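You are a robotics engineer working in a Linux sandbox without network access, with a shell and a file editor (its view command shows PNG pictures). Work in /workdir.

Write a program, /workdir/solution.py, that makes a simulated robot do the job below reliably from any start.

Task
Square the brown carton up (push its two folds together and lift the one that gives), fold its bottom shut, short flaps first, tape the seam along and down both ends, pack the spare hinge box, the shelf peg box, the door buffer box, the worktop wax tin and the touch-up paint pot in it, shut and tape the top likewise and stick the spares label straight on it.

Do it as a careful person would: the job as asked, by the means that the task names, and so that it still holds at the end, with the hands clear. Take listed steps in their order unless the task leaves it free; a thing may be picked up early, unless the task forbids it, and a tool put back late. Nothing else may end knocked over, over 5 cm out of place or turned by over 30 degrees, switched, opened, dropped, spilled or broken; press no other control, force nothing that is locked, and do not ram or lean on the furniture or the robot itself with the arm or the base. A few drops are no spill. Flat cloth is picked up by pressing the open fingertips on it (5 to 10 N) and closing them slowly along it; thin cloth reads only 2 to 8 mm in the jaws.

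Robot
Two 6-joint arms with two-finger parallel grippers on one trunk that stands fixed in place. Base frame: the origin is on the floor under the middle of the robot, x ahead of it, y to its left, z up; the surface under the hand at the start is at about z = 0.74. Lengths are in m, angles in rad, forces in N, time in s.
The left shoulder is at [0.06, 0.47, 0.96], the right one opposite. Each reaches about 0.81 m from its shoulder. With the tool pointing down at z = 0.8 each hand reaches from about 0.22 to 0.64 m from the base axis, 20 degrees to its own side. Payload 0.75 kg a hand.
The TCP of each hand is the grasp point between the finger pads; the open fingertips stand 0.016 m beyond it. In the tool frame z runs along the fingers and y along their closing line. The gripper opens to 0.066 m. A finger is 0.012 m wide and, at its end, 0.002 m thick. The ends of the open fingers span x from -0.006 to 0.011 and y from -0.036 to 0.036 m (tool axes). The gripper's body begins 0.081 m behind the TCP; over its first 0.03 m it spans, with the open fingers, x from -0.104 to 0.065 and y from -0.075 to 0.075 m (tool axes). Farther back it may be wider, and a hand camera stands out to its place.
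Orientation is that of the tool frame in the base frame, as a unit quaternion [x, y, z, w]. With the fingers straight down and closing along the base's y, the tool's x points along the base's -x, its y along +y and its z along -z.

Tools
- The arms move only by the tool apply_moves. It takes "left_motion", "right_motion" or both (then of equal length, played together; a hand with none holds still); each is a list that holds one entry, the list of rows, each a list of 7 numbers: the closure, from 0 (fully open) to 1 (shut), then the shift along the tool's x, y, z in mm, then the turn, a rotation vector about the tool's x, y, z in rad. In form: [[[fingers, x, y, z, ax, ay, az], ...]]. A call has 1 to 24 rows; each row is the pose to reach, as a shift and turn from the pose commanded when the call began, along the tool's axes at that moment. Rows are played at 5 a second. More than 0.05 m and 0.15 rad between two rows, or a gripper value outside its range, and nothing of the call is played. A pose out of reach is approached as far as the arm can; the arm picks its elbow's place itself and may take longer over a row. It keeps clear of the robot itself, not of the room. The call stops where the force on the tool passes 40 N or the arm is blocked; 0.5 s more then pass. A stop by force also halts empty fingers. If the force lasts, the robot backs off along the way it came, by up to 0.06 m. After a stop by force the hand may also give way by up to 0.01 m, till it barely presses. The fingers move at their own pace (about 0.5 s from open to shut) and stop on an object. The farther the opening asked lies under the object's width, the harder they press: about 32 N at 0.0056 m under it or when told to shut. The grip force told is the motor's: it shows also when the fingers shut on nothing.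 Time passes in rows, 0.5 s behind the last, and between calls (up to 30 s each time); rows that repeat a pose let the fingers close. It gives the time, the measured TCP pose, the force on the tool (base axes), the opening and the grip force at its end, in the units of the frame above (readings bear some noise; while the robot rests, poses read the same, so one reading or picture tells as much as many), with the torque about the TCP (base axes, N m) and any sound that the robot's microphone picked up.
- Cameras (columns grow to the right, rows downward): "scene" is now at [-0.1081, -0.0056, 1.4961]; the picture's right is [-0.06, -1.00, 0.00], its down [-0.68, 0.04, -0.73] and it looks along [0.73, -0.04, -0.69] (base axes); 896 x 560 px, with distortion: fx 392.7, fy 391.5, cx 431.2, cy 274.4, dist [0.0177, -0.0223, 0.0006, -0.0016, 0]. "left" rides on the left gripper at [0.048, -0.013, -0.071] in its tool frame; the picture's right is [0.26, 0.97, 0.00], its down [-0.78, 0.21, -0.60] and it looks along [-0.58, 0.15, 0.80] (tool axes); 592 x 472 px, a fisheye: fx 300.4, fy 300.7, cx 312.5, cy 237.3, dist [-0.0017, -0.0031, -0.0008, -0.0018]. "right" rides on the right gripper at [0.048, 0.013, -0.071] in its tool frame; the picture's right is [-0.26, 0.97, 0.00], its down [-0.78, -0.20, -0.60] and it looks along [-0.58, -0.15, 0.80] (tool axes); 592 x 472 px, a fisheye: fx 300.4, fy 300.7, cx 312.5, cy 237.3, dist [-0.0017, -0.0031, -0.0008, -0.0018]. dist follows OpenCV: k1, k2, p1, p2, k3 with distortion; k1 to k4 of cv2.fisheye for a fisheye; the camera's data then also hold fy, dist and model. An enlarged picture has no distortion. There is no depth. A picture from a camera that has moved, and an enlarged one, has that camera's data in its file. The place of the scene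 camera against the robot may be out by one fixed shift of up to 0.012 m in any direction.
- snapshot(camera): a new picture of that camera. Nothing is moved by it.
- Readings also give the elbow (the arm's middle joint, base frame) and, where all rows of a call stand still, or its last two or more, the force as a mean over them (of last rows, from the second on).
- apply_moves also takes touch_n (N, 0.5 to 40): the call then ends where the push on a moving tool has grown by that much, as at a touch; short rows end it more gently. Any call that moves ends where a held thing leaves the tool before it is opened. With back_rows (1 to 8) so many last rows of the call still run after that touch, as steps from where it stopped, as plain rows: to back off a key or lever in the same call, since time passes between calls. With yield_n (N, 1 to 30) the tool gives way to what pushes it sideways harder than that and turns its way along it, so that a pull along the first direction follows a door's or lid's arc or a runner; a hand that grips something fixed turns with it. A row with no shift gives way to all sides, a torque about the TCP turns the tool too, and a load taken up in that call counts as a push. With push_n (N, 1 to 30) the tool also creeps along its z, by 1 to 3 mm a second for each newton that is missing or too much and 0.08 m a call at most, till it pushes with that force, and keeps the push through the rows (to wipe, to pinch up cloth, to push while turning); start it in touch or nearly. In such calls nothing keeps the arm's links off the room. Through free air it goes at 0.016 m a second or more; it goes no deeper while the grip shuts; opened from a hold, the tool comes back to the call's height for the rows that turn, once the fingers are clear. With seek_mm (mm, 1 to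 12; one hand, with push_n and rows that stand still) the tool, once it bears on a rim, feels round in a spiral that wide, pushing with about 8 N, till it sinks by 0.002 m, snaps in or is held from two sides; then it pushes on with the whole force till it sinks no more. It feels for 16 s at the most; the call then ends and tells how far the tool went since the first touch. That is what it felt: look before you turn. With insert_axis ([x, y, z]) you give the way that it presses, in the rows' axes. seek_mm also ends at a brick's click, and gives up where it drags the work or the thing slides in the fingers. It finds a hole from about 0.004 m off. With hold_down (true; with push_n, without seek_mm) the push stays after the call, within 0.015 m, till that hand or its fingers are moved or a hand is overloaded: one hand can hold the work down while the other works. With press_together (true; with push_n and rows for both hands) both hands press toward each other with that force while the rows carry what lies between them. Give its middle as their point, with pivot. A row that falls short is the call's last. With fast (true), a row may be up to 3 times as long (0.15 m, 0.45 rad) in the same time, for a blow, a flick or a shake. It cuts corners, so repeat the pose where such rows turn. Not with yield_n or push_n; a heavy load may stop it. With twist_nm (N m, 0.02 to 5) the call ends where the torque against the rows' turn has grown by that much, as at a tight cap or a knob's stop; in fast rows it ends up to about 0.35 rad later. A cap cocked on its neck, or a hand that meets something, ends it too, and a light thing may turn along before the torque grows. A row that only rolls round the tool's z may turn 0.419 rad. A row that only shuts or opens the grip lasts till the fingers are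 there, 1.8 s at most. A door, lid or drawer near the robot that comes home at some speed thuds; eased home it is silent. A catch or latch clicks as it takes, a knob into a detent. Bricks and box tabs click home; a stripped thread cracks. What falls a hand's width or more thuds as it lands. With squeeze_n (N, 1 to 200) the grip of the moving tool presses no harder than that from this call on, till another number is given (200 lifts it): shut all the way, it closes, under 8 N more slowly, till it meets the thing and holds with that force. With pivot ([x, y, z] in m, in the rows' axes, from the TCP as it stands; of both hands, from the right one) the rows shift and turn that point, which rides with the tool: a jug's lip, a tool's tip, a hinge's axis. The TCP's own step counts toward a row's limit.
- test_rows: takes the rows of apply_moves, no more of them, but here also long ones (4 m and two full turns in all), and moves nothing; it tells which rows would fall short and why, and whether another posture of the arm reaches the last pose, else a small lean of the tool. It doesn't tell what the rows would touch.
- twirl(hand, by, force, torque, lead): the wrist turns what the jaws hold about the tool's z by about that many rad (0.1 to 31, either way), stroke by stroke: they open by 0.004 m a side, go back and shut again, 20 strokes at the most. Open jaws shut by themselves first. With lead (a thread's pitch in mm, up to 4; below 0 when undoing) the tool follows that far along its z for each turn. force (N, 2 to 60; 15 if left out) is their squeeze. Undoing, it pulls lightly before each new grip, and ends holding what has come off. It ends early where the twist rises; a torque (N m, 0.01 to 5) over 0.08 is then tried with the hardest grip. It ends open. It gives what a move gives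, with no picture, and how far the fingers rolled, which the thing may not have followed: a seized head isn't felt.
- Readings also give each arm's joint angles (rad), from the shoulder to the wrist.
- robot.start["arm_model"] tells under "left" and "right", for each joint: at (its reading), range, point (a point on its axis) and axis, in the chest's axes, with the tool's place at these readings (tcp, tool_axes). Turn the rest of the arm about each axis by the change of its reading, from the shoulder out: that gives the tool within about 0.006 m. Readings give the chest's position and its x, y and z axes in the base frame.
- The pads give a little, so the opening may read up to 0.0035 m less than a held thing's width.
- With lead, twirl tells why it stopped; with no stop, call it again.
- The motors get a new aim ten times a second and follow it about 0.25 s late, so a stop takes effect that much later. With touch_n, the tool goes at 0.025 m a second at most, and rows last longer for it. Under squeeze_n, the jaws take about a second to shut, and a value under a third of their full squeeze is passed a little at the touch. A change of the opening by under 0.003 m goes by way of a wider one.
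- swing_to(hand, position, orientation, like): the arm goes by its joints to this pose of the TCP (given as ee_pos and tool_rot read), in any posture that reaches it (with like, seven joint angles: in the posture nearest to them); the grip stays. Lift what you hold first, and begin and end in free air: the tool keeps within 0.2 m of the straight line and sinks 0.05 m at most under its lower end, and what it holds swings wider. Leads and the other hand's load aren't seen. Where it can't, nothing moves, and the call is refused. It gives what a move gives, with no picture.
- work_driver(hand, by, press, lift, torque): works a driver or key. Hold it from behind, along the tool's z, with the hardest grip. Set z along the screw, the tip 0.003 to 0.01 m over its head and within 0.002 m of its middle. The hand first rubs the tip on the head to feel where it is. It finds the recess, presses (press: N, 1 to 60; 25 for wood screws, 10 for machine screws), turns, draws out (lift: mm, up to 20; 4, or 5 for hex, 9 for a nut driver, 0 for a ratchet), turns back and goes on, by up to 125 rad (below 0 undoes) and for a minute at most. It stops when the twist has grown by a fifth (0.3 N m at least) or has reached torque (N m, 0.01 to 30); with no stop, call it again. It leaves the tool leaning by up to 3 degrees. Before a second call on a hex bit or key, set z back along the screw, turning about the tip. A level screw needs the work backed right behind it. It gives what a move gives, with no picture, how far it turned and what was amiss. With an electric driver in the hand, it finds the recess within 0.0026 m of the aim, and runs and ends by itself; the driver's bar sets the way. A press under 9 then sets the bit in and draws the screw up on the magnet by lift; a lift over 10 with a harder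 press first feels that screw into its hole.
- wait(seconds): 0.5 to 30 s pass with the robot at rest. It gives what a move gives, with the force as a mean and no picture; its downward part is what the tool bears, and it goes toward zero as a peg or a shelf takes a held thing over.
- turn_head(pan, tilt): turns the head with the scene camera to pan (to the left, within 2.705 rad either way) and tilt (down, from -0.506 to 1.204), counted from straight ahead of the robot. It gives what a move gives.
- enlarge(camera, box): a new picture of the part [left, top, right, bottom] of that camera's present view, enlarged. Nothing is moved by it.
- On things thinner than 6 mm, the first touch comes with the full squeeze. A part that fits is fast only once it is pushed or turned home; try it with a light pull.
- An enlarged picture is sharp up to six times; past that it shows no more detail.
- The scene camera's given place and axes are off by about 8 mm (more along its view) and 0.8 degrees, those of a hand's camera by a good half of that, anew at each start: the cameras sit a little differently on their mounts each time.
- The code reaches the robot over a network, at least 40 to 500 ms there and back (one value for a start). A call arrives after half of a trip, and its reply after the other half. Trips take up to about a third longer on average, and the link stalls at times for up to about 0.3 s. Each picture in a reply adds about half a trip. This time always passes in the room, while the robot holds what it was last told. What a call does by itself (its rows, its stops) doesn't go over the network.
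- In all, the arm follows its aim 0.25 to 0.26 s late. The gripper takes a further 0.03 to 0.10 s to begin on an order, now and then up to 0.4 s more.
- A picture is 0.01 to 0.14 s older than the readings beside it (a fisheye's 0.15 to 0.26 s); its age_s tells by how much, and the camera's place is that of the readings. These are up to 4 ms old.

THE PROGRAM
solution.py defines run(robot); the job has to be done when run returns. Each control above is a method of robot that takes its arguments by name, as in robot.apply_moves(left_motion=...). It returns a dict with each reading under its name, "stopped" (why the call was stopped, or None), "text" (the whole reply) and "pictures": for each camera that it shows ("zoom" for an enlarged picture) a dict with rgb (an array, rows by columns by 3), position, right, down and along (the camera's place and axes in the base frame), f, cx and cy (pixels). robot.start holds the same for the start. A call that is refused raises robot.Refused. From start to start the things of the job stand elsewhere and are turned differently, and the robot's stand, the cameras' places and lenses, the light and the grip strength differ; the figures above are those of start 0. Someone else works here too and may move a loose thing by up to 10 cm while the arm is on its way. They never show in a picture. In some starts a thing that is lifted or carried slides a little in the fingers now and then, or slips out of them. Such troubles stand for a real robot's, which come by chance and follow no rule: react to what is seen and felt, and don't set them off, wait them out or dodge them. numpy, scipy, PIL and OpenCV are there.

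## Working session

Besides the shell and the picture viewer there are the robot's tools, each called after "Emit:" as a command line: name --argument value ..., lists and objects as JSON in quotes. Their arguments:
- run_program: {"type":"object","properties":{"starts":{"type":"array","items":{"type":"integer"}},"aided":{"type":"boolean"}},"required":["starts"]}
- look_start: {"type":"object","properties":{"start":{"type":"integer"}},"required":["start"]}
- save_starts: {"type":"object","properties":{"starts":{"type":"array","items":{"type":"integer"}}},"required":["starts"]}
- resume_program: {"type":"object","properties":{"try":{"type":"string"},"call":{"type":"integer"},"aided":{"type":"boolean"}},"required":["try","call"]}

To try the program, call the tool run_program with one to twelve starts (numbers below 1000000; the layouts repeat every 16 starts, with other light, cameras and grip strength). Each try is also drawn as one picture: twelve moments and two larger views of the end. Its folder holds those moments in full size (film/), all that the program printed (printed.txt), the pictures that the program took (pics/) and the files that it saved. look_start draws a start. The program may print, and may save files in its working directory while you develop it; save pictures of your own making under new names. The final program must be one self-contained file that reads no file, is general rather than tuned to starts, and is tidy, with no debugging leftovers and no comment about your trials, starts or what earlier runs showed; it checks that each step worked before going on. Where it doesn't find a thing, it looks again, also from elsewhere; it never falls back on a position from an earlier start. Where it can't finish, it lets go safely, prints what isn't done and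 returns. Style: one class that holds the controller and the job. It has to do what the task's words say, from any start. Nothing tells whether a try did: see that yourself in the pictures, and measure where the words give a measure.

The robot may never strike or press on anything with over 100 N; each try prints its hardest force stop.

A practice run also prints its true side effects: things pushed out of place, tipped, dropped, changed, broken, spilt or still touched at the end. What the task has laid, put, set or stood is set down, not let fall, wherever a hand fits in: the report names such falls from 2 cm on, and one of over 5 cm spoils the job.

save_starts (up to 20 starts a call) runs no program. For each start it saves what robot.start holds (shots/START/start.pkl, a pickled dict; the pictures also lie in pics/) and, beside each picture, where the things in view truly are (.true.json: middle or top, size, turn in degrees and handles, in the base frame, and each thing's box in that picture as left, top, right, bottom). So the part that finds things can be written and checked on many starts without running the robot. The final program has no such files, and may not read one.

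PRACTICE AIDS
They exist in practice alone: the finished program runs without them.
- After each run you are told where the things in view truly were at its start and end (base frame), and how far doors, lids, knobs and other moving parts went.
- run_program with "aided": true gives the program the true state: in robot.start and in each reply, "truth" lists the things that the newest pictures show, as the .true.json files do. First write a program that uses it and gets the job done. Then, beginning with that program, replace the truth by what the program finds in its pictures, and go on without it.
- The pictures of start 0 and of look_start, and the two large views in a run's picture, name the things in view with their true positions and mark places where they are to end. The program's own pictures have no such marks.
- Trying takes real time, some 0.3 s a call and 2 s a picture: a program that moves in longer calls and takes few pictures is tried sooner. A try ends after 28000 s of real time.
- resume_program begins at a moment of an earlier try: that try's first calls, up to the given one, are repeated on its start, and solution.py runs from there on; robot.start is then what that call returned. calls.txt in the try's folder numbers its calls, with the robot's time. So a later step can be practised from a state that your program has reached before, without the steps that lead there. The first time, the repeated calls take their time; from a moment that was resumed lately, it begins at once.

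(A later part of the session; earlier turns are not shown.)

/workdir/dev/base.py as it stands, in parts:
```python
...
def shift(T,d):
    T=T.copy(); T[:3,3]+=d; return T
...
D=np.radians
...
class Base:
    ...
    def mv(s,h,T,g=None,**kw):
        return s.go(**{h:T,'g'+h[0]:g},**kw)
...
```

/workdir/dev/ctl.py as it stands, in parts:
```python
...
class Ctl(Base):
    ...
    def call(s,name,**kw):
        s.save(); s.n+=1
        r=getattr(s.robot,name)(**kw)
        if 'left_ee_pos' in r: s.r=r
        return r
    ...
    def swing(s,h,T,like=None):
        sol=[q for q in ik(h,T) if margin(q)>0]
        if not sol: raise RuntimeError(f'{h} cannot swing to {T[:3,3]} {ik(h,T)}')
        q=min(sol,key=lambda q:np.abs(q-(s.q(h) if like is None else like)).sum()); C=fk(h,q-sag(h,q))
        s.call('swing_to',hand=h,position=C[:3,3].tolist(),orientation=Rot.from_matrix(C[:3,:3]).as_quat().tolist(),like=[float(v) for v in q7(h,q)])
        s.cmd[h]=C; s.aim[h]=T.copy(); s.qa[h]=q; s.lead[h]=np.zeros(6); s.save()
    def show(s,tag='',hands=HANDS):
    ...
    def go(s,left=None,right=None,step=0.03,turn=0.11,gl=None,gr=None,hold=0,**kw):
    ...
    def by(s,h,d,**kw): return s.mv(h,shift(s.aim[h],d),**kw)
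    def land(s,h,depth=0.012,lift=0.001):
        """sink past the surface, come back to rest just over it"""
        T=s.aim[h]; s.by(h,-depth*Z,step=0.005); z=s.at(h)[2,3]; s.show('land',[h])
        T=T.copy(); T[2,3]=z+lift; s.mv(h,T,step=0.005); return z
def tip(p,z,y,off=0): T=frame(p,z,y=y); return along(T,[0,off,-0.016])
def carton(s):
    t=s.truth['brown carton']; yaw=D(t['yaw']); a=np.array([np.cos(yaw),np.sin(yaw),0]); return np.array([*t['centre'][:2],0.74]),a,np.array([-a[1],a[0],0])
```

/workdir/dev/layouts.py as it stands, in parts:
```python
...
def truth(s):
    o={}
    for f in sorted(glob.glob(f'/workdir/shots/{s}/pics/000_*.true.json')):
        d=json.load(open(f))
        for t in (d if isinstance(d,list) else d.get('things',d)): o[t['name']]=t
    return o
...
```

Emit:
run_program --starts '[13]' --aided true

```text
start 13: the program ran to its end; ended at 33 s after 30 calls; force stops 0; side effects: none; picture: runs/020_start13/film.png
truly, at the start (base frame, m): brown carton middle [0.487, -0.142, 0.742], turned -112.0 degrees; spare hinge box middle [0.392, 0.192, 0.757], turned 100.0 degrees; brown carton inside top [0.445, -0.126, 0.828], turned -112.0 degrees; shelf peg box middle [0.338, 0.027, 0.753], turned -52.0 degrees; door buffer box middle [0.494, 0.179, 0.755], turned -62.0 degrees; worktop wax tin middle [0.37, 0.286, 0.753], turned -118.0 degrees; touch-up paint pot middle [0.48, 0.069, 0.765], turned -167.0 degrees; spares label middle [0.609, 0.121, 0.815], turned -94.0 degrees; brown carton left bottom flap middle [0.416, -0.076, 0.749], turned to 0.0 degrees (shut 90.0, open 0.0); brown carton front bottom flap middle [0.399, -0.107, 0.742], turned to 0.0 degrees (shut 90.0, open 0.0); brown carton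 back bottom flap middle [0.337, -0.265, 0.752], turned to 0.0 degrees (shut 90.0, open 0.0); brown carton left wall middle [0.499, -0.109, 0.749], turned to 2.0 degrees (shut 90.0, open 0.0); label feeder middle [0.635, 0.119, 0.777], turned -94.0 degrees; brown carton back wall middle [0.424, -0.3, 0.752], turned to 178.0 degrees (shut 90.0, open 0.0); brown carton left top flap middle [0.583, -0.143, 0.749], turned to 0.0 degrees (shut 90.0, open 0.0); brown carton front top flap middle [0.574, -0.177, 0.742], turned to 0.0 degrees (shut 90.0, open 0.0)
truly, at the end (base frame, m): brown carton middle [0.594, -0.106, 0.742], turned -126.0 degrees; spare hinge box middle [0.392, 0.192, 0.757], turned 100.0 degrees; brown carton inside top [0.558, -0.08, 0.828], turned -126.0 degrees; shelf peg box middle [0.338, 0.027, 0.753], turned -52.0 degrees; door buffer box middle [0.494, 0.179, 0.755], turned -62.0 degrees; worktop wax tin middle [0.37, 0.286, 0.753], turned -118.0 degrees; touch-up paint pot middle [0.48, 0.069, 0.765], turned -167.0 degrees; spares label middle [0.624, 0.141, 0.815], turned -99.0 degrees; brown carton back bottom flap middle [0.419, -0.189, 0.761], turned to -1.1 degrees (shut 90.0, open 0.0); brown carton right bottom flap middle [0.402, -0.22, 0.749], turned to 0.4 degrees (shut 90.0, open 0.0); brown carton front bottom flap middle [0.518, -0.051, 0.742], turned to 0.0 degrees (shut 90.0, open 0.0); brown carton left bottom flap middle [0.542, -0.025, 0.753], turned to 0.4 degrees (shut 90.0, open 0.0); brown carton back wall middle [0.495, -0.244, 0.76], turned to 175.1 degrees (shut 90.0, open 0.0); brown carton right wall middle [0.475, -0.273, 0.749], turned to 4.9 degrees (shut 90.0, open 0.0); brown carton left wall middle [0.615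, -0.077, 0.753], turned to 4.9 degrees (shut 90.0, open 0.0); brown carton back top flap middle [0.572, -0.298, 0.76], turned to 0.0 degrees (shut 90.0, open 0.0)
truly, parts that move: brown carton left bottom flap turns from 90 (shut) to 0 (open) degrees: 0 at the start, 0 to 2.8 on the way, 0.4 at the end; brown carton front bottom flap turns from 90 (shut) to 0 (open) degrees: 0 at the start, -1.9 to 1.1 on the way, 0 at the end; brown carton back bottom flap turns from 90 (shut) to 0 (open) degrees: 0 at the start, -2.3 to 1 on the way, -1.1 at the end; brown carton left wall turns from 90 (shut) to 0 (open) degrees: 2 at the start, 2 to 55.5 on the way, 4.9 at the end; brown carton back wall turns from 90 (shut) to 0 (open) degrees: 178 at the start, 124.5 to 178 on the way, 175.1 at the end; brown carton left top flap turns from 90 (shut) to 0 (open) degrees: 0 at the start, 0 to 0 on the way, 0 at the end; brown carton front top flap turns from 90 (shut) to 0 (open) degrees: 0 at the start, 0 to 0.7 on the way, 0.5 at the end; brown carton back top flap turns from 90 (shut) to 0 (open) degrees: 0 at the start, 0 to 0 on the way, 0 at the end
3 -3.   8.1] 0.7d F[-3.  4.  5.] g0.0
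[8] in | l [ 0.366 -0.086  0.757] e[-1.2 -1.2  2.9] 0.2d F[-2.  4.  1.] g0.0
[9] down | l [ 0.372 -0.091  0.754] e[ 3.9 -5.5 17.5] 1.6d F[-3.  5.  8.] g0.0
   T wall 13.1 | bot L0.0 R0.9 F-0.7 B-0.2 | top F0.2 B0.0 | ([0.505, -0.143, 0.742], -116.0, 0)
[13] hop | l [ 0.394 -0.1    0.755] e[ 3.3 -5.7 18.4] 1.8d F[-4.  8. 11.] g0.0 | r [ 0.289 -0.347  0.811] e[-1.7  0.2  0.4] 0.1d F[ 0. -2. -3.] g66.1
   T wall 12.1 | bot L0.3 R1.5 F-1.6 B-0.8 | top F0.7 B0.0 | ([0.525, -0.156, 0.742], -120.0, 1)
[15] arc 45 | l [ 0.395 -0.101  0.755] e[ 3.9 -6.5 18.3] 2.0d F[-5.  6. 10.] g0.0 | r [ 0.304 -0.311  0.884] e[-1.4 -2.9 -1.3] 0.6d F[ 0. -1. -4.] g66.1
   T wall 39.0 | bot L0.3 R3.9 F-1.5 B-1.5 | top R0.2 | ([0.525, -0.157, 0.742], -120.0, 1)
[17] arc 70 | l [ 0.405 -0.096  0.756] e[14.  -2.  19.4] 2.6d F[-3.  8. 11.] g0.0 | r [ 0.328 -0.262  0.916] e[ 0.1 -8.7 -6.7] 1.8d F[-2. -9. -6.] g66.1
   T wall 55.5 | bot L0.3 R5.8 F0.3 B-1.4 | top F0.7 | ([0.536, -0.155, 0.743], -122.0, 1)
[19] arc 90 | l [ 0.412 -0.092  0.754] e[21.7  3.  17.4] 3.0d F[2. 3. 8.] g0.0 | r [ 0.345 -0.205  0.93 ] e[-2.7 -1.6 -2.7] 0.5d F[-3. -2. -1.] g66.1
   T wall 32.2 | bot L0.2 R2.8 F1.1 B-1.1 | top R0.2 | ([0.587, -0.109, 0.763], -131.0, 10)
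[21] arc 110 | l [ 0.411 -0.094  0.755] e[20.2  1.  18.1] 3.3d F[ 2.  2. 10.] g0.0 | r [ 0.362 -0.164  0.905] e[ -6.7 -11.3 -17.2] 3.1d F[ -9. -12.  -3.] g66.1
   T wall 22.9 | bot L2.5 R3.6 F-1.2 B-2.3 | top R0.2 B0.0 | ([0.593, -0.103, 0.772], -132.0, 14)
[23] arc 125 | l [ 0.406 -0.096  0.754] e[15.1 -1.9 17.5] 2.9d F[1. 4. 7.] g0.0 | r [ 0.382 -0.128  0.896] e[-0.8 -9.7 -7.2] 1.9d F[-15. -18.   8.] g66.2
   T wall 16.1 | bot L2.8 R-0.0 F-1.9 B1.0 | top R0.2 B0.0 | ([0.605, -0.079, 0.777], -132.0, 17)
[25] arc 100 | l [ 0.406 -0.097  0.754] e[14.7 -2.2 17.6] 2.7d F[1. 1. 6.] g0.0 | r [ 0.357 -0.177  0.928] e[-1.6  0.4 -1.8] 0.3d F[ 2.  1. -2.] g66.1
   T wall 15.8 | bot L1.2 R0.2 F-0.6 B0.7 | top R0.2 | ([0.598, -0.089, 0.78], -129.0, 18)
[27] arc 80 | l [ 0.406 -0.097  0.754] e[14.7 -2.2 17.6] 2.7d F[1. 0. 6.] g0.0 | r [ 0.338 -0.228  0.929] e[-0.1  0.3 -0.5] 0.1d F[ 1.  2. -0.] g66.1
   T wall 4.9 | bot L0.4 R0.4 F0.0 B-1.1 | top F0.5 B0.0 | ([0.594, -0.106, 0.742], -126.0, 0)
[29] off | l [ 0.406 -0.097  0.754] e[14.7 -2.2 17.6] 2.7d F[1. 1. 7.] g0.0 | r [ 0.307 -0.304  0.959] e[-0.7 -0.5 -1. ] 0.2d F[2. 1. 0.] g66.1
   T wall 4.9 | bot L0.4 R0.4 F0.0 B-1.1 | top B0.0 | ([0.594, -0.106, 0.742], -126.0, 0)
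```

```bash
cd /workdir; dev/p 8; python3 dev/mont.py last zoom 4 400
```

```text
/workdir/runs/020_start13
[5] land | l [ 0.345 -0.078  0.754] e[ 1.3 -3.   8.1] 0.7d F[-3.  4.  5.] g0.0
[8] in | l [ 0.366 -0.086  0.757] e[-1.2 -1.2  2.9] 0.2d F[-2.  4.  1.] g0.0
[9] down | l [ 0.372 -0.091  0.754] e[ 3.9 -5.5 17.5] 1.6d F[-3.  5.  8.] g0.0
   T wall 13.1 | bot L0.0 R0.9 F-0.7 B-0.2 | top F0.2 B0.0 | ([0.505, -0.143, 0.742], -116.0, 0)
[13] hop | l [ 0.394 -0.1    0.755] e[ 3.3 -5.7 18.4] 1.8d F[-4.  8. 11.] g0.0 | r [ 0.289 -0.347  0.811] e[-1.7  0.2  0.4] 0.1d F[ 0. -2. -3.] g66.1
   T wall 12.1 | bot L0.3 R1.5 F-1.6 B-0.8 | top F0.7 B0.0 | ([0.525, -0.156, 0.742], -120.0, 1)
[15] arc 45 | l [ 0.395 -0.101  0.755] e[ 3.9 -6.5 18.3] 2.0d F[-5.  6. 10.] g0.0 | r [ 0.304 -0.311  0.884] e[-1.4 -2.9 -1.3] 0.6d F[ 0. -1. -4.] g66.1
   T wall 39.0 | bot L0.3 R3.9 F-1.5 B-1.5 | top R0.2 | ([0.525, -0.157, 0.742], -120.0, 1)
/workdir/runs/020_start13 10 (1600, 753)
```

View /workdir/tmp/m.png

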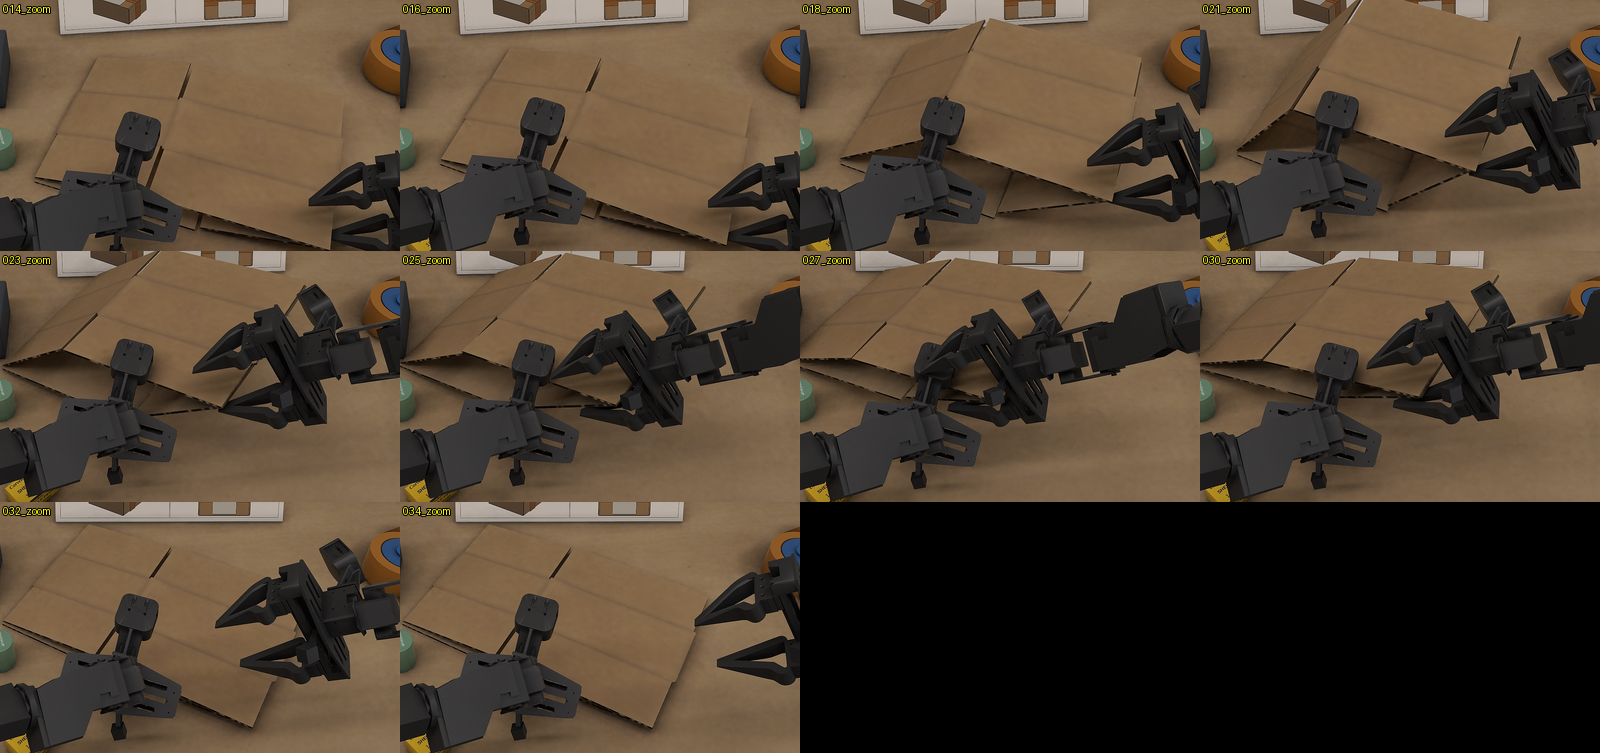

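```bash
cd /workdir; cat > solution.py <<'E'
import sys; sys.path.insert(0,'/workdir/dev')
from ctl import *
def run(robot):
    s=Ctl(robot); C,a,b=carton(s)
    tl=D(30); tr=D(58)
    L=tip(C-0.008*a-0.15*b,-Z*np.cos(tl)+b*np.sin(tl),-a); R=tip(C+0.305*a-0.09*b,-Z*np.cos(tr)-a*np.sin(tr),Z,0.034)
    s.swing('right',shift(R,[0,0,0.15])); s.swing('left',shift(L,[0,0,0.15]))
    s.go(shift(L,[0,0,0.03]),shift(R,[0,0,0.03]),gl=1)
    s.go(shift(L,[0,0,0.004]),shift(R,[0,0,0.0005]),step=0.01)
    s.land('left',lift=0.0005)
    s.by('right',-0.032*a,step=0.004)
    s.by('left',0.026*b,step=0.004)
    s.by('left',-0.018*Z,step=0.004)
    R=s.aim['right']; th0=D(2); s.last=2; s.off=0*a
    def arc(t): return shift(R,0.155*((np.cos(t)-np.cos(th0))*a+(np.sin(t)-np.sin(th0))*Z)+s.off)
    def to(th):
        s.mv('right',[arc(D(x)) for x in np.linspace(s.last,th,5)[1:]],step=0.02,hold=2); s.last=th; s.show('arc %d'%th); s.look(C+0.08*a+0.05*Z)
    def hop(depth,tl,x):
        s.by('left',0.026*Z,step=0.01); s.look(C+0.08*a+0.05*Z); C2,a2,b2=carton(s)
        L=tip(C2+x*a2-(0.134-depth)*b2+0.012*Z,-Z*np.cos(tl)+b2*np.sin(tl),-a2)
        s.mv('left',L,step=0.01); s.by('left',-0.035*Z,step=0.005); s.show('hop',['left']); s.look(C+0.08*a+0.05*Z)
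    to(25); to(48); to(13)
    if s.truth['brown carton left wall']['now']<7: return
    hop(0.015,D(42),0.0)
    to(45); to(65); to(22); hop(0.035,D(42),-0.01)
    for th in (45,70,90,60,45,70,110,125,100,80): to(th)
    s.by('right',0.08*a+0.03*Z,step=0.01); s.show('off')
    s.look(C+0.08*a+0.05*Z)
E
python3 dev/dry.py 13
```

```text
dry ok 16
```

Emit:
run_program --starts '[13]' --aided true

```text
start 13: the program ran to its end; ended at 66 s after 54 calls; force stops 0; side effects: spares carton front bottom is still touched; spares carton left bottom is still touched; picture: runs/021_start13/film.png
truly, at the start (base frame, m): brown carton middle [0.487, -0.142, 0.742], turned -112.0 degrees; spare hinge box middle [0.392, 0.192, 0.757], turned 100.0 degrees; brown carton inside top [0.445, -0.126, 0.828], turned -112.0 degrees; shelf peg box middle [0.338, 0.027, 0.753], turned -52.0 degrees; door buffer box middle [0.494, 0.179, 0.755], turned -62.0 degrees; worktop wax tin middle [0.37, 0.286, 0.753], turned -118.0 degrees; touch-up paint pot middle [0.48, 0.069, 0.765], turned -167.0 degrees; spares label middle [0.609, 0.121, 0.815], turned -94.0 degrees; brown carton left bottom flap middle [0.416, -0.076, 0.749], turned to 0.0 degrees (shut 90.0, open 0.0); brown carton front bottom flap middle [0.399, -0.107, 0.742], turned to 0.0 degrees (shut 90.0, open 0.0); brown carton back bottom flap middle [0.337, -0.265, 0.752], turned to 0.0 degrees (shut 90.0, open 0.0); brown carton left wall middle [0.499, -0.109, 0.749], turned to 2.0 degrees (shut 90.0, open 0.0); label feeder middle [0.635, 0.119, 0.777], turned -94.0 degrees; brown carton back wall middle [0.424, -0.3, 0.752], turned to 178.0 degrees (shut 90.0, open 0.0); brown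 carton left top flap middle [0.583, -0.143, 0.749], turned to 0.0 degrees (shut 90.0, open 0.0); brown carton front top flap middle [0.574, -0.177, 0.742], turned to 0.0 degrees (shut 90.0, open 0.0)
truly, at the end (base frame, m): brown carton middle [0.544, -0.168, 0.742], turned -123.0 degrees; spare hinge box middle [0.392, 0.192, 0.757], turned 100.0 degrees; brown carton inside top [0.506, -0.144, 0.829], turned -123.0 degrees; shelf peg box middle [0.338, 0.027, 0.753], turned -52.0 degrees; door buffer box middle [0.494, 0.179, 0.755], turned -62.0 degrees; worktop wax tin middle [0.37, 0.286, 0.753], turned -118.0 degrees; touch-up paint pot middle [0.48, 0.069, 0.765], turned -167.0 degrees; spares label middle [0.609, 0.121, 0.815], turned -94.0 degrees; brown carton front bottom flap middle [0.465, -0.117, 0.742], turned to -0.2 degrees (shut 90.0, open 0.0); brown carton left bottom flap middle [0.489, -0.087, 0.766], turned to 0.2 degrees (shut 90.0, open 0.0); brown carton left wall middle [0.564, -0.136, 0.766], turned to 13.7 degrees (shut 90.0, open 0.0); brown carton back bottom flap middle [0.375, -0.256, 0.787], turned to -1.1 degrees (shut 90.0, open 0.0); brown carton right bottom flap middle [0.358, -0.29, 0.763], turned to 1.2 degrees (shut 90.0, open 0.0); brown carton back wall middle [0.454, -0.307, 0.786], turned to 166.3 degrees (shut 90.0, open 0.0); brown carton front top flap middle [0.623, -0.219, 0.742], turned to 0.3 degrees (shut 90.0, open 0.0); brown carton left top flap middle [0.64, -0.185, 0.766], turned to 0.0 degrees (shut 90.0, open 0.0)
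truly, parts that move: brown carton left bottom flap turns from 90 (shut) to 0 (open) degrees: 0 at the start, 0 to 0.7 on the way, 0.2 at the end; brown carton front bottom flap turns from 90 (shut) to 0 (open) degrees: 0 at the start, -0.8 to 0 on the way, -0.2 at the end; brown carton back bottom flap turns from 90 (shut) to 0 (open) degrees: 0 at the start, -1.2 to 0 on the way, -1.1 at the end; brown carton left wall turns from 90 (shut) to 0 (open) degrees: 2 at the start, 2 to 59.6 on the way, 13.7 at the end; brown carton back wall turns from 90 (shut) to 0 (open) degrees: 178 at the start, 120.4 to 178 on the way, 166.3 at the end; brown carton left top flap turns from 90 (shut) to 0 (open) degrees: 0 at the start, 0 to 0 on the way, 0 at the end; brown carton front top flap turns from 90 (shut) to 0 (open) degrees: 0 at the start, 0 to 0.3 on the way, 0.3 at the end; brown carton back top flap turns from 90 (shut) to 0 (open) degrees: 0 at the start, 0 to 0 on the way, 0 at the end
0.429 -0.1    0.756] e[ 7.3 -9.8 26.8] 2.5d F[-4.  5. 12.] g0.0 | r [ 0.341 -0.262  0.919] e[0.2 0.3 1.3] 0.2d F[-1. -0. -1.] g66.1
   T wall 13.7 | bot L0.2 R1.2 F-0.2 B-1.2 | top L0.0 F0.3 | ([0.543, -0.167, 0.742], -123.0, 0)
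[37] arc 90 | l [ 0.429 -0.1    0.756] e[ 7.6 -9.9 26.9] 2.7d F[-4.  5. 13.] g0.0 | r [ 0.361 -0.214  0.928] e[ 0.  -0.2  0.1] 0.3d F[-2. -1.  1.] g66.1
   T wall 13.7 | bot L0.2 R1.2 F-0.2 B-1.2 | top L0.0 F0.3 | ([0.543, -0.167, 0.742], -123.0, 0)
[39] arc 60 | l [ 0.43  -0.1    0.756] e[  7.7 -10.1  26.9] 2.7d F[-4.  4. 12.] g0.0 | r [ 0.33  -0.285  0.904] e[-2.1  0.3 -2.8] 0.3d F[-0.  0.  0.] g66.1
   T wall 13.7 | bot L0.2 R1.2 F-0.2 B-1.2 | top L0.0 F0.3 | ([0.543, -0.168, 0.742], -123.0, 0)
[41] arc 45 | l [ 0.43  -0.1    0.756] e[  7.7 -10.2  26.9] 2.7d F[-3.  4. 12.] g0.0 | r [ 0.318 -0.314  0.88 ] e[-1.9  0.9 -1.7] 0.5d F[1. 1. 1.] g66.1
   T wall 13.7 | bot L0.2 R1.2 F-0.2 B-1.2 | top L0.0 F0.3 | ([0.544, -0.168, 0.742], -123.0, 0)
[43] arc 70 | l [ 0.43  -0.1    0.756] e[  7.8 -10.2  26.9] 2.7d F[-3.  4. 13.] g0.0 | r [ 0.341 -0.263  0.919] e[-0.1 -0.4  1. ] 0.5d F[-0. -1. -2.] g66.1
   T wall 13.7 | bot L0.2 R1.2 F-0.2 B-1.2 | top L0.0 F0.3 | ([0.544, -0.168, 0.742], -123.0, 0)
[45] arc 110 | l [ 0.43  -0.1    0.756] e[  7.8 -10.3  26.9] 2.7d F[-3.  5. 12.] g0.0 | r [ 0.381 -0.165  0.917] e[-0.1 -0.1 -0.9] 0.4d F[-1. -2.  0.] g66.1
   T wall 13.7 | bot L0.2 R1.2 F-0.2 B-1.2 | top L0.0 F0.3 | ([0.544, -0.168, 0.742], -123.0, 0)
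[47] arc 125 | l [ 0.43  -0.1    0.756] e[  7.9 -10.4  26.9] 2.8d F[-4.  4. 13.] g0.0 | r [ 0.395 -0.132  0.901] e[ 0.6 -0.3  1.5] 0.3d F[-1. -2.  2.] g66.1
   T wall 13.7 | bot L0.2 R1.2 F-0.2 B-1.1 | top L0.0 F0.3 | ([0.544, -0.168, 0.742], -123.0, 0)
[49] arc 100 | l [ 0.43  -0.1    0.756] e[  7.8 -10.5  26.8] 2.9d F[-3.  4. 13.] g0.0 | r [ 0.369 -0.191  0.925] e[-1.8 -2.2 -0.2] 0.2d F[ 2.  2. -0.] g66.1
   T wall 13.7 | bot L0.2 R1.2 F-0.2 B-1.1 | top L0.0 F0.3 | ([0.544, -0.168, 0.742], -123.0, 0)
[51] arc 80 | l [ 0.43  -0.1    0.756] e[  7.8 -10.5  26.8] 2.9d F[-3.  4. 13.] g0.0 | r [ 0.35  -0.239  0.924] e[-0.9 -0.2 -0.7] 0.1d F[ 1.  2. -1.] g66.1
   T wall 13.7 | bot L0.2 R1.2 F-0.2 B-1.1 | top L0.0 F0.3 | ([0.544, -0.168, 0.742], -123.0, 0)
[53] off | l [ 0.43  -0.1    0.756] e[  7.9 -10.6  26.8] 2.9d F[-2.  3. 12.] g0.0 | r [ 0.321 -0.313  0.955] e[-0.3 -0.1 -0. ] 0.1d F[ 2.  1. -0.] g66.1
   T wall 13.7 | bot L0.2 R1.2 F-0.2 B-1.1 | top L0.0 F0.3 | ([0.544, -0.168, 0.742], -123.0, 0)
```

```bash
cd /workdir; dev/p 22; python3 dev/mont.py last zoom 6 300
```

```text
/workdir/runs/021_start13
[5] land | l [ 0.344 -0.078  0.754] e[ 0.4 -3.1  8.2] 0.6d F[-4.  5.  6.] g0.0
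[10] arc 25 | l [ 0.372 -0.091  0.754] e[ 4.3 -6.2 17.2] 1.6d F[-5.  7. 11.] g0.0 | r [ 0.308 -0.345  0.837] e[-0.3 -1.1 -1. ] 0.5d F[ 1. -3. -3.] g66.1
   T wall 22.0 | bot L0.0 R1.4 F-0.8 B-0.2 | top F0.0 B0.0 | ([0.506, -0.14, 0.743], -115.0, 0)
[13] arc 48 | l [ 0.372 -0.092  0.754] e[ 4.5 -6.4 17.2] 1.6d F[-4.  7. 10.] g0.0 | r [ 0.321 -0.312  0.886] e[-0.9 -1.8 -2.1] 0.5d F[-1. -2. -4.] g66.1
   T wall 42.0 | bot L0.0 R2.8 F-0.7 B-0.4 | top R-0.0 | ([0.507, -0.14, 0.743], -115.0, 0)
[15] arc 13 | l [ 0.372 -0.092  0.754] e[ 4.7 -6.8 17.3] 1.7d F[-4.  8. 11.] g0.0 | r [ 0.304 -0.354  0.806] e[-0.2 -0.4 -1. ] 0.3d F[-1.  0.  2.] g66.1
   T wall 11.6 | bot L0.0 R1.3 F-0.7 B-0.8 | top F0.3 B0.0 | ([0.508, -0.139, 0.742], -115.0, 0)
   T wall 11.5 | bot L0.0 R1.3 F-0.7 B-0.8 | top F0.3 B0.0 | ([0.508, -0.139, 0.742], -115.0, 0)
[20] hop | l [ 0.396 -0.094  0.755] e[ 5.9 -9.6 26.4] 2.9d F[-5.  6. 14.] g0.0
   T wall 12.2 | bot L0.2 R1.2 F-0.8 B-0.8 | top F0.3 B0.0 | ([0.517, -0.149, 0.742], -116.0, 0)
[22] arc 45 | l [ 0.396 -0.096  0.756] e[  6.  -12.1  26.6] 3.2d F[-0.  2. 12.] g0.0 | r [ 0.321 -0.316  0.882] e[ 0.8 -0.4 -0.1] 0.4d F[-1. -2. -2.] g66.1
   T wall 41.3 | bot L0.7 R3.2 F-0.1 B-0.8 | top R-0.0 | ([0.517, -0.149, 0.742], -116.0, 0)
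[24] arc 65 | l [ 0.397 -0.096  0.756] e[  6.2 -12.2  26.6] 3.2d F[-1.  1. 11.] g0.0 | r [ 0.336 -0.276  0.912] e[-0.9 -1.8 -0.6] 0.5d F[-1. -3. -1.] g66.1
   T wall 59.6 | bot L0.7 R5.2 F-0.0 B-0.8 | top R-0.0 | ([0.517, -0.149, 0.742], -116.0, 0)
[26] arc 22 | l [ 0.397 -0.096  0.756] e[  6.3 -12.3  26.6] 3.2d F[-1.  1. 11.] g0.0 | r [ 0.304 -0.346  0.829] e[-2.6  1.4 -1.3] 0.6d F[0. 0. 1.] g66.1
   T wall 20.3 | bot L0.7 R1.7 F-0.1 B-1.2 | top F0.3 B0.0 | ([0.517, -0.149, 0.742], -116.0, 0)
   T wall 20.1 | bot L0.7 R1.4 F-0.1 B-1.2 | top F0.3 B0.0 | ([0.516, -0.147, 0.742], -116.0, 0)
[31] hop | l [ 0.429 -0.099  0.756] e[ 7.  -9.3 26.8] 2.5d F[-4.  6. 13.] g0.0
   T wall 13.7 | bot L0.2 R1.2 F-0.2 B-1.2 | top R-0.0 F0.3 | ([0.543, -0.167, 0.742], -123.0, 0)
[33] arc 45 | l [ 0.429 -0.1    0.756] e[ 7.2 -9.6 26.8] 2.5d F[-5.  6. 13.] g0.0 | r [ 0.32  -0.314  0.884] e[-0.2  0.9  1.7] 0.4d F[ 0.  0. -2.] g66.1
   T wall 13.7 | bot L0.2 R1.2 F-0.2 B-1.2 | top L0.0 F0.3 | ([0.543, -0.167, 0.742], -123.0, 0)
[35] arc 70 | l [ 0.429 -0.1    0.756] e[ 7.3 -9.8 26.8] 2.5d F[-4.  5. 12.] g0.0 | r [ 0.341 -0.262  0.919] e[0.2 0.3 1.3] 0.2d F[-1. -0. -1.] g66.1
/workdir/runs/021_start13 21 (1800, 752)
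```

View /workdir/tmp/m.png

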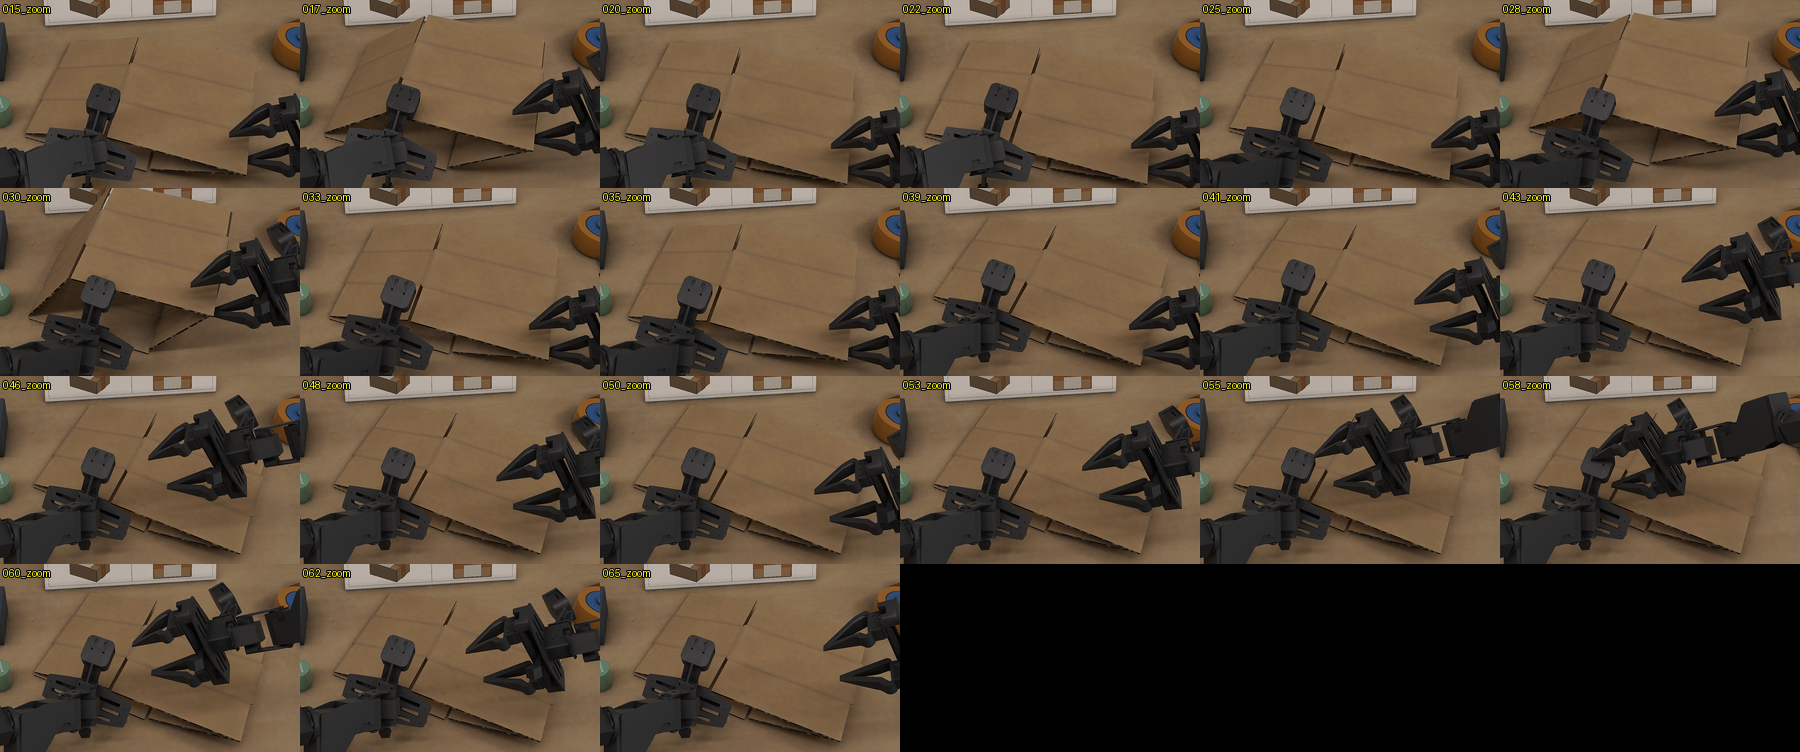

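```bash
cd /workdir; python3 - <<'E'
s=open('solution.py').read()
s=s.replace("to(45); to(65); to(22); hop(0.035,D(42),-0.01)\n    for th in (45,70,90,60,45,70,110,125,100,80): to(th)","for th in (60,95,70,50,30,95,125,95,70): to(th)")
s=s.replace("to(25); to(48); to(13)","to(48); to(15)").replace("hop(0.015,D(42),0.0)","hop(0.018,D(42),0.0)").replace("s.show('arc %d'%th);","s.show('arc %d'%th,['right']);")
open('solution.py','w').write(s)
E
```

```text
(no output)
```

Emit:
run_program --starts '[13]' --aided true

```text
start 13: the program ran to its end; ended at 53 s after 39 calls; force stops 0; side effects: spares carton front bottom is still touched; picture: runs/022_start13/film.png
truly, at the start (base frame, m): brown carton middle [0.487, -0.142, 0.742], turned -112.0 degrees; spare hinge box middle [0.392, 0.192, 0.757], turned 100.0 degrees; brown carton inside top [0.445, -0.126, 0.828], turned -112.0 degrees; shelf peg box middle [0.338, 0.027, 0.753], turned -52.0 degrees; door buffer box middle [0.494, 0.179, 0.755], turned -62.0 degrees; worktop wax tin middle [0.37, 0.286, 0.753], turned -118.0 degrees; touch-up paint pot middle [0.48, 0.069, 0.765], turned -167.0 degrees; spares label middle [0.609, 0.121, 0.815], turned -94.0 degrees; brown carton left bottom flap middle [0.416, -0.076, 0.749], turned to 0.0 degrees (shut 90.0, open 0.0); brown carton front bottom flap middle [0.399, -0.107, 0.742], turned to 0.0 degrees (shut 90.0, open 0.0); brown carton back bottom flap middle [0.337, -0.265, 0.752], turned to 0.0 degrees (shut 90.0, open 0.0); brown carton left wall middle [0.499, -0.109, 0.749], turned to 2.0 degrees (shut 90.0, open 0.0); label feeder middle [0.635, 0.119, 0.777], turned -94.0 degrees; brown carton back wall middle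 [0.424, -0.3, 0.752], turned to 178.0 degrees (shut 90.0, open 0.0); brown carton left top flap middle [0.583, -0.143, 0.749], turned to 0.0 degrees (shut 90.0, open 0.0); brown carton front top flap middle [0.574, -0.177, 0.742], turned to 0.0 degrees (shut 90.0, open 0.0)
truly, at the end (base frame, m): brown carton middle [0.537, -0.138, 0.742], turned -119.0 degrees; spare hinge box middle [0.392, 0.192, 0.757], turned 100.0 degrees; brown carton inside top [0.498, -0.117, 0.829], turned -119.0 degrees; shelf peg box middle [0.338, 0.027, 0.753], turned -52.0 degrees; door buffer box middle [0.494, 0.179, 0.755], turned -62.0 degrees; worktop wax tin middle [0.37, 0.286, 0.753], turned -118.0 degrees; touch-up paint pot middle [0.48, 0.069, 0.765], turned -167.0 degrees; spares label middle [0.609, 0.121, 0.815], turned -94.0 degrees; brown carton front bottom flap middle [0.455, -0.093, 0.742], turned to -0.1 degrees (shut 90.0, open 0.0); brown carton left bottom flap middle [0.478, -0.059, 0.775], turned to 0.3 degrees (shut 90.0, open 0.0); brown carton back bottom flap middle [0.378, -0.233, 0.805], turned to -0.6 degrees (shut 90.0, open 0.0); brown carton right bottom flap middle [0.362, -0.27, 0.772], turned to 1.1 degrees (shut 90.0, open 0.0); brown carton left wall middle [0.557, -0.102, 0.775], turned to 20.1 degrees (shut 90.0, open 0.0); brown carton back wall middle [0.46, -0.278, 0.804], turned to 159.9 degrees (shut 90.0, open 0.0); brown carton right wall middle [0.44, -0.314, 0.771], turned to 20.1 degrees (shut 90.0, open 0.0); brown carton front top flap middle [0.619, -0.183, 0.742], turned to 0.3 degrees (shut 90.0, open 0.0)
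truly, parts that move: brown carton left bottom flap turns from 90 (shut) to 0 (open) degrees: 0 at the start, 0 to 0.3 on the way, 0.3 at the end; brown carton front bottom flap turns from 90 (shut) to 0 (open) degrees: 0 at the start, -0.8 to 0 on the way, -0.1 at the end; brown carton back bottom flap turns from 90 (shut) to 0 (open) degrees: 0 at the start, -0.9 to 0 on the way, -0.6 at the end; brown carton left wall turns from 90 (shut) to 0 (open) degrees: 2 at the start, 2 to 80.4 on the way, 20.1 at the end; brown carton back wall turns from 90 (shut) to 0 (open) degrees: 178 at the start, 99.6 to 178 on the way, 159.9 at the end; brown carton left top flap turns from 90 (shut) to 0 (open) degrees: 0 at the start, 0 to 0 on the way, 0 at the end; brown carton front top flap turns from 90 (shut) to 0 (open) degrees: 0 at the start, 0 to 0.3 on the way, 0.3 at the end; brown carton back top flap turns from 90 (shut) to 0 (open) degrees: 0 at the start, 0 to 0 on the way, 0 at the end
3.1  8.1] 0.6d F[-4.  4.  5.] g0.0
[10] arc 48 | r [ 0.323 -0.312  0.886] e[ 0.7 -1.8 -1.9] 0.4d F[-1. -3. -2.] g66.1
   T wall 42.5 | bot L0.1 R2.8 F-0.6 B-0.5 | top R-0.0 | ([0.507, -0.14, 0.743], -115.0, 0)
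[13] arc 15 | r [ 0.306 -0.352  0.811] e[ 1.   0.3 -1.1] 0.5d F[-2.  0.  2.] g66.1
   T wall 13.6 | bot L0.1 R1.4 F-0.7 B-0.8 | top F0.3 B0.0 | ([0.508, -0.14, 0.742], -115.0, 0)
   T wall 13.4 | bot L0.1 R1.4 F-0.7 B-0.8 | top F0.3 B0.0 | ([0.508, -0.14, 0.742], -115.0, 0)
[18] hop | l [ 0.399 -0.097  0.755] e[  5.7 -10.8  26.4] 2.6d F[-4.  6. 14.] g0.0
   T wall 13.6 | bot L0.1 R1.3 F-0.8 B-0.8 | top F0.3 B0.0 | ([0.519, -0.15, 0.742], -117.0, 0)
[20] arc 60 | r [ 0.331 -0.288  0.906] e[-0.6 -2.7 -0.5] 0.7d F[ 0. -2. -4.] g66.1
   T wall 54.1 | bot L0.3 R4.6 F-0.0 B-0.9 | top R-0.0 | ([0.519, -0.15, 0.742], -117.0, 0)
[22] arc 95 | r [ 0.366 -0.202  0.925] e[ 0.4 -0.6 -1.6] 0.5d F[-3. -3.  0.] g66.1
   T wall 80.4 | bot L0.3 R6.2 F-0.0 B-0.5 | top R-0.0 | ([0.537, -0.138, 0.742], -119.0, 0)
[24] arc 70 | r [ 0.338 -0.263  0.917] e[-3.1  0.1 -0.7] 0.2d F[ 1.  1. -0.] g66.1
   T wall 57.4 | bot L0.3 R2.8 F-0.8 B-0.5 | top R-0.0 | ([0.537, -0.138, 0.742], -119.0, 0)
[26] arc 50 | r [ 0.322 -0.307  0.89 ] e[-2.  -0.6 -1.2] 0.3d F[ 1. -0.  0.] g66.1
   T wall 20.1 | bot L0.3 R1.1 F-0.1 B-0.6 | top R-0.0 F0.3 | ([0.537, -0.138, 0.742], -119.0, 0)
[28] arc 30 | r [ 0.31  -0.338  0.849] e[-1.1  0.6 -1. ] 0.4d F[0. 0. 1.] g66.1
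   T wall 20.1 | bot L0.3 R1.1 F-0.1 B-0.6 | top R-0.0 F0.3 | ([0.537, -0.138, 0.742], -119.0, 0)
[30] arc 95 | r [ 0.365 -0.202  0.926] e[-1.3 -0.5 -0.7] 0.4d F[-1. -0.  1.] g66.1
   T wall 20.1 | bot L0.3 R1.1 F-0.1 B-0.6 | top F0.3 | ([0.537, -0.138, 0.742], -119.0, 0)
[32] arc 125 | r [ 0.397 -0.132  0.9  ] e[ 2.4 -1.3  0.4] 0.4d F[-1. -2.  1.] g66.1
   T wall 20.1 | bot L0.3 R1.1 F-0.1 B-0.6 | top F0.3 | ([0.537, -0.138, 0.742], -119.0, 0)
[34] arc 95 | r [ 0.364 -0.201  0.927] e[-1.7  0.   0.5] 0.2d F[ 1.  1. -1.] g66.1
   T wall 20.1 | bot L0.3 R1.1 F-0.1 B-0.6 | top F0.3 | ([0.537, -0.138, 0.742], -119.0, 0)
[36] arc 70 | r [ 0.34  -0.263  0.919] e[-1.1 -0.1  0.7] 0.1d F[ 1.  0. -1.] g66.1
   T wall 20.1 | bot L0.3 R1.1 F-0.1 B-0.6 | top F0.3 B0.0 | ([0.537, -0.138, 0.742], -119.0, 0)
[38] off | l [ 0.403 -0.098  0.755] e[  9.4 -11.4  26.5] 3.1d F[-0.  0. 10.] g0.0 | r [ 0.309 -0.337  0.948] e[-2.1  0.4  0.2] 0.2d F[ 1.  0. -0.] g66.1
   T wall 20.1 | bot L0.3 R1.1 F-0.1 B-0.6 | top F0.3 | ([0.537, -0.138, 0.742], -119.0, 0)
```

```bash
cd /workdir; dev/p 8; python3 dev/mont.py last zoom 5 300
```

```text
/workdir/runs/022_start13
[5] land | l [ 0.344 -0.078  0.754] e[ 0.7 -3.1  8.1] 0.6d F[-4.  4.  5.] g0.0
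[10] arc 48 | r [ 0.323 -0.312  0.886] e[ 0.7 -1.8 -1.9] 0.4d F[-1. -3. -2.] g66.1
   T wall 42.5 | bot L0.1 R2.8 F-0.6 B-0.5 | top R-0.0 | ([0.507, -0.14, 0.743], -115.0, 0)
[13] arc 15 | r [ 0.306 -0.352  0.811] e[ 1.   0.3 -1.1] 0.5d F[-2.  0.  2.] g66.1
   T wall 13.6 | bot L0.1 R1.4 F-0.7 B-0.8 | top F0.3 B0.0 | ([0.508, -0.14, 0.742], -115.0, 0)
   T wall 13.4 | bot L0.1 R1.4 F-0.7 B-0.8 | top F0.3 B0.0 | ([0.508, -0.14, 0.742], -115.0, 0)
[18] hop | l [ 0.399 -0.097  0.755] e[  5.7 -10.8  26.4] 2.6d F[-4.  6. 14.] g0.0
   T wall 13.6 | bot L0.1 R1.3 F-0.8 B-0.8 | top F0.3 B0.0 | ([0.519, -0.15, 0.742], -117.0, 0)
/workdir/runs/022_start13 14 (1500, 564)
```

View /workdir/tmp/m.png

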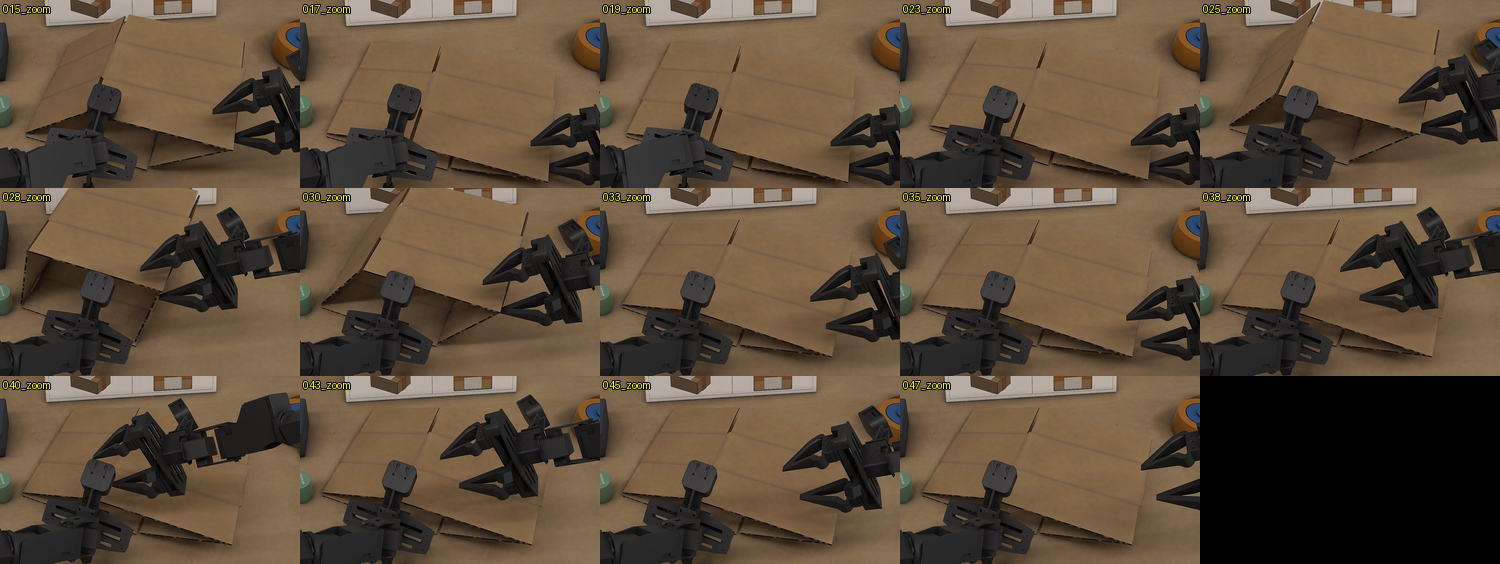

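```bash
cd /workdir; cat > solution.py <<'E'
import sys; sys.path.insert(0,'/workdir/dev')
from ctl import *
def wall(s):
    g=lambda n:s.truth.get("brown carton "+n,{}).get("now"); return g("left wall") or g("right wall") or 180-g("back wall")
def run(robot):
    s=Ctl(robot,('022',39)); s.look([0.5,-0.2,0.8]); C,a,b=carton(s); w=D(wall(s))
    tr=D(66); H=C+0.12*a+0.0035*Z
    def R(t,r=0.145,out=0.0035): return tip(H+r*(np.cos(t)*a+np.sin(t)*Z)+out*(np.sin(t)*a-np.cos(t)*Z)-0.075*b,-Z*np.cos(tr)-a*np.sin(tr),Z,0.034)
    s.mv('right',[shift(R(w,0.2,0.015),0.1*Z),R(w,0.2,0.012),R(w,0.145,0.012)],step=0.02)
    s.last=np.degrees(w)
    def to(th,say=True):
        s.mv('right',[R(D(x)) for x in np.linspace(s.last,th,7)[1:]],step=0.02); s.last=th
        if say: s.show('arc %d'%th,['right']); s.look(C+0.08*a+0.05*Z)
    s.by('left',0.034*Z,step=0.01)
    # drag it closer, then clamp deep
    tl=D(48); L=tip(C-0.0*a-0.112*b+0.012*Z,-Z*np.cos(tl)+b*np.sin(tl),-a)
    s.mv('left',L,step=0.01); s.by('left',-0.045*Z,step=0.005); s.show('hop',['left']); s.look(C+0.08*a+0.05*Z); C,a,b=carton(s); H=C+0.12*a+0.0035*Z
    to(90); to(25); to(90,0); s.call('wait',seconds=30); to(25)
    for th in (110,130):
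        to(th); to(25)
E
python3 dev/dry.py 13 r
```

```text
Traceback (most recent call last):
  File "/workdir/dev/dry.py", line 42, in <module>
    with contextlib.redirect_stdout(o): runpy.run_path('/workdir/solution.py')['run'](m)
                                        ~~~~~~~~~~~~~~~~~~~~~~~~~~~~~~~~~~~~~~~~~~~~~^^^
  File "/workdir/solution.py", line 6, in run
    s=Ctl(robot,('022',39)); s.look([0.5,-0.2,0.8]); C,a,b=carton(s); w=D(wall(s))
  File "/workdir/dev/dry.py", line 35, in hook
    m.ctl=s; init(s,robot,*a,**k)
             ~~~~^^^^^^^^^^^^^^^^
  File "/workdir/dev/ctl.py", line 22, in __init__
    s.__dict__.update(pickle.loads(st[s.n]))
                                   ~~^^^^^
KeyError: 39
```

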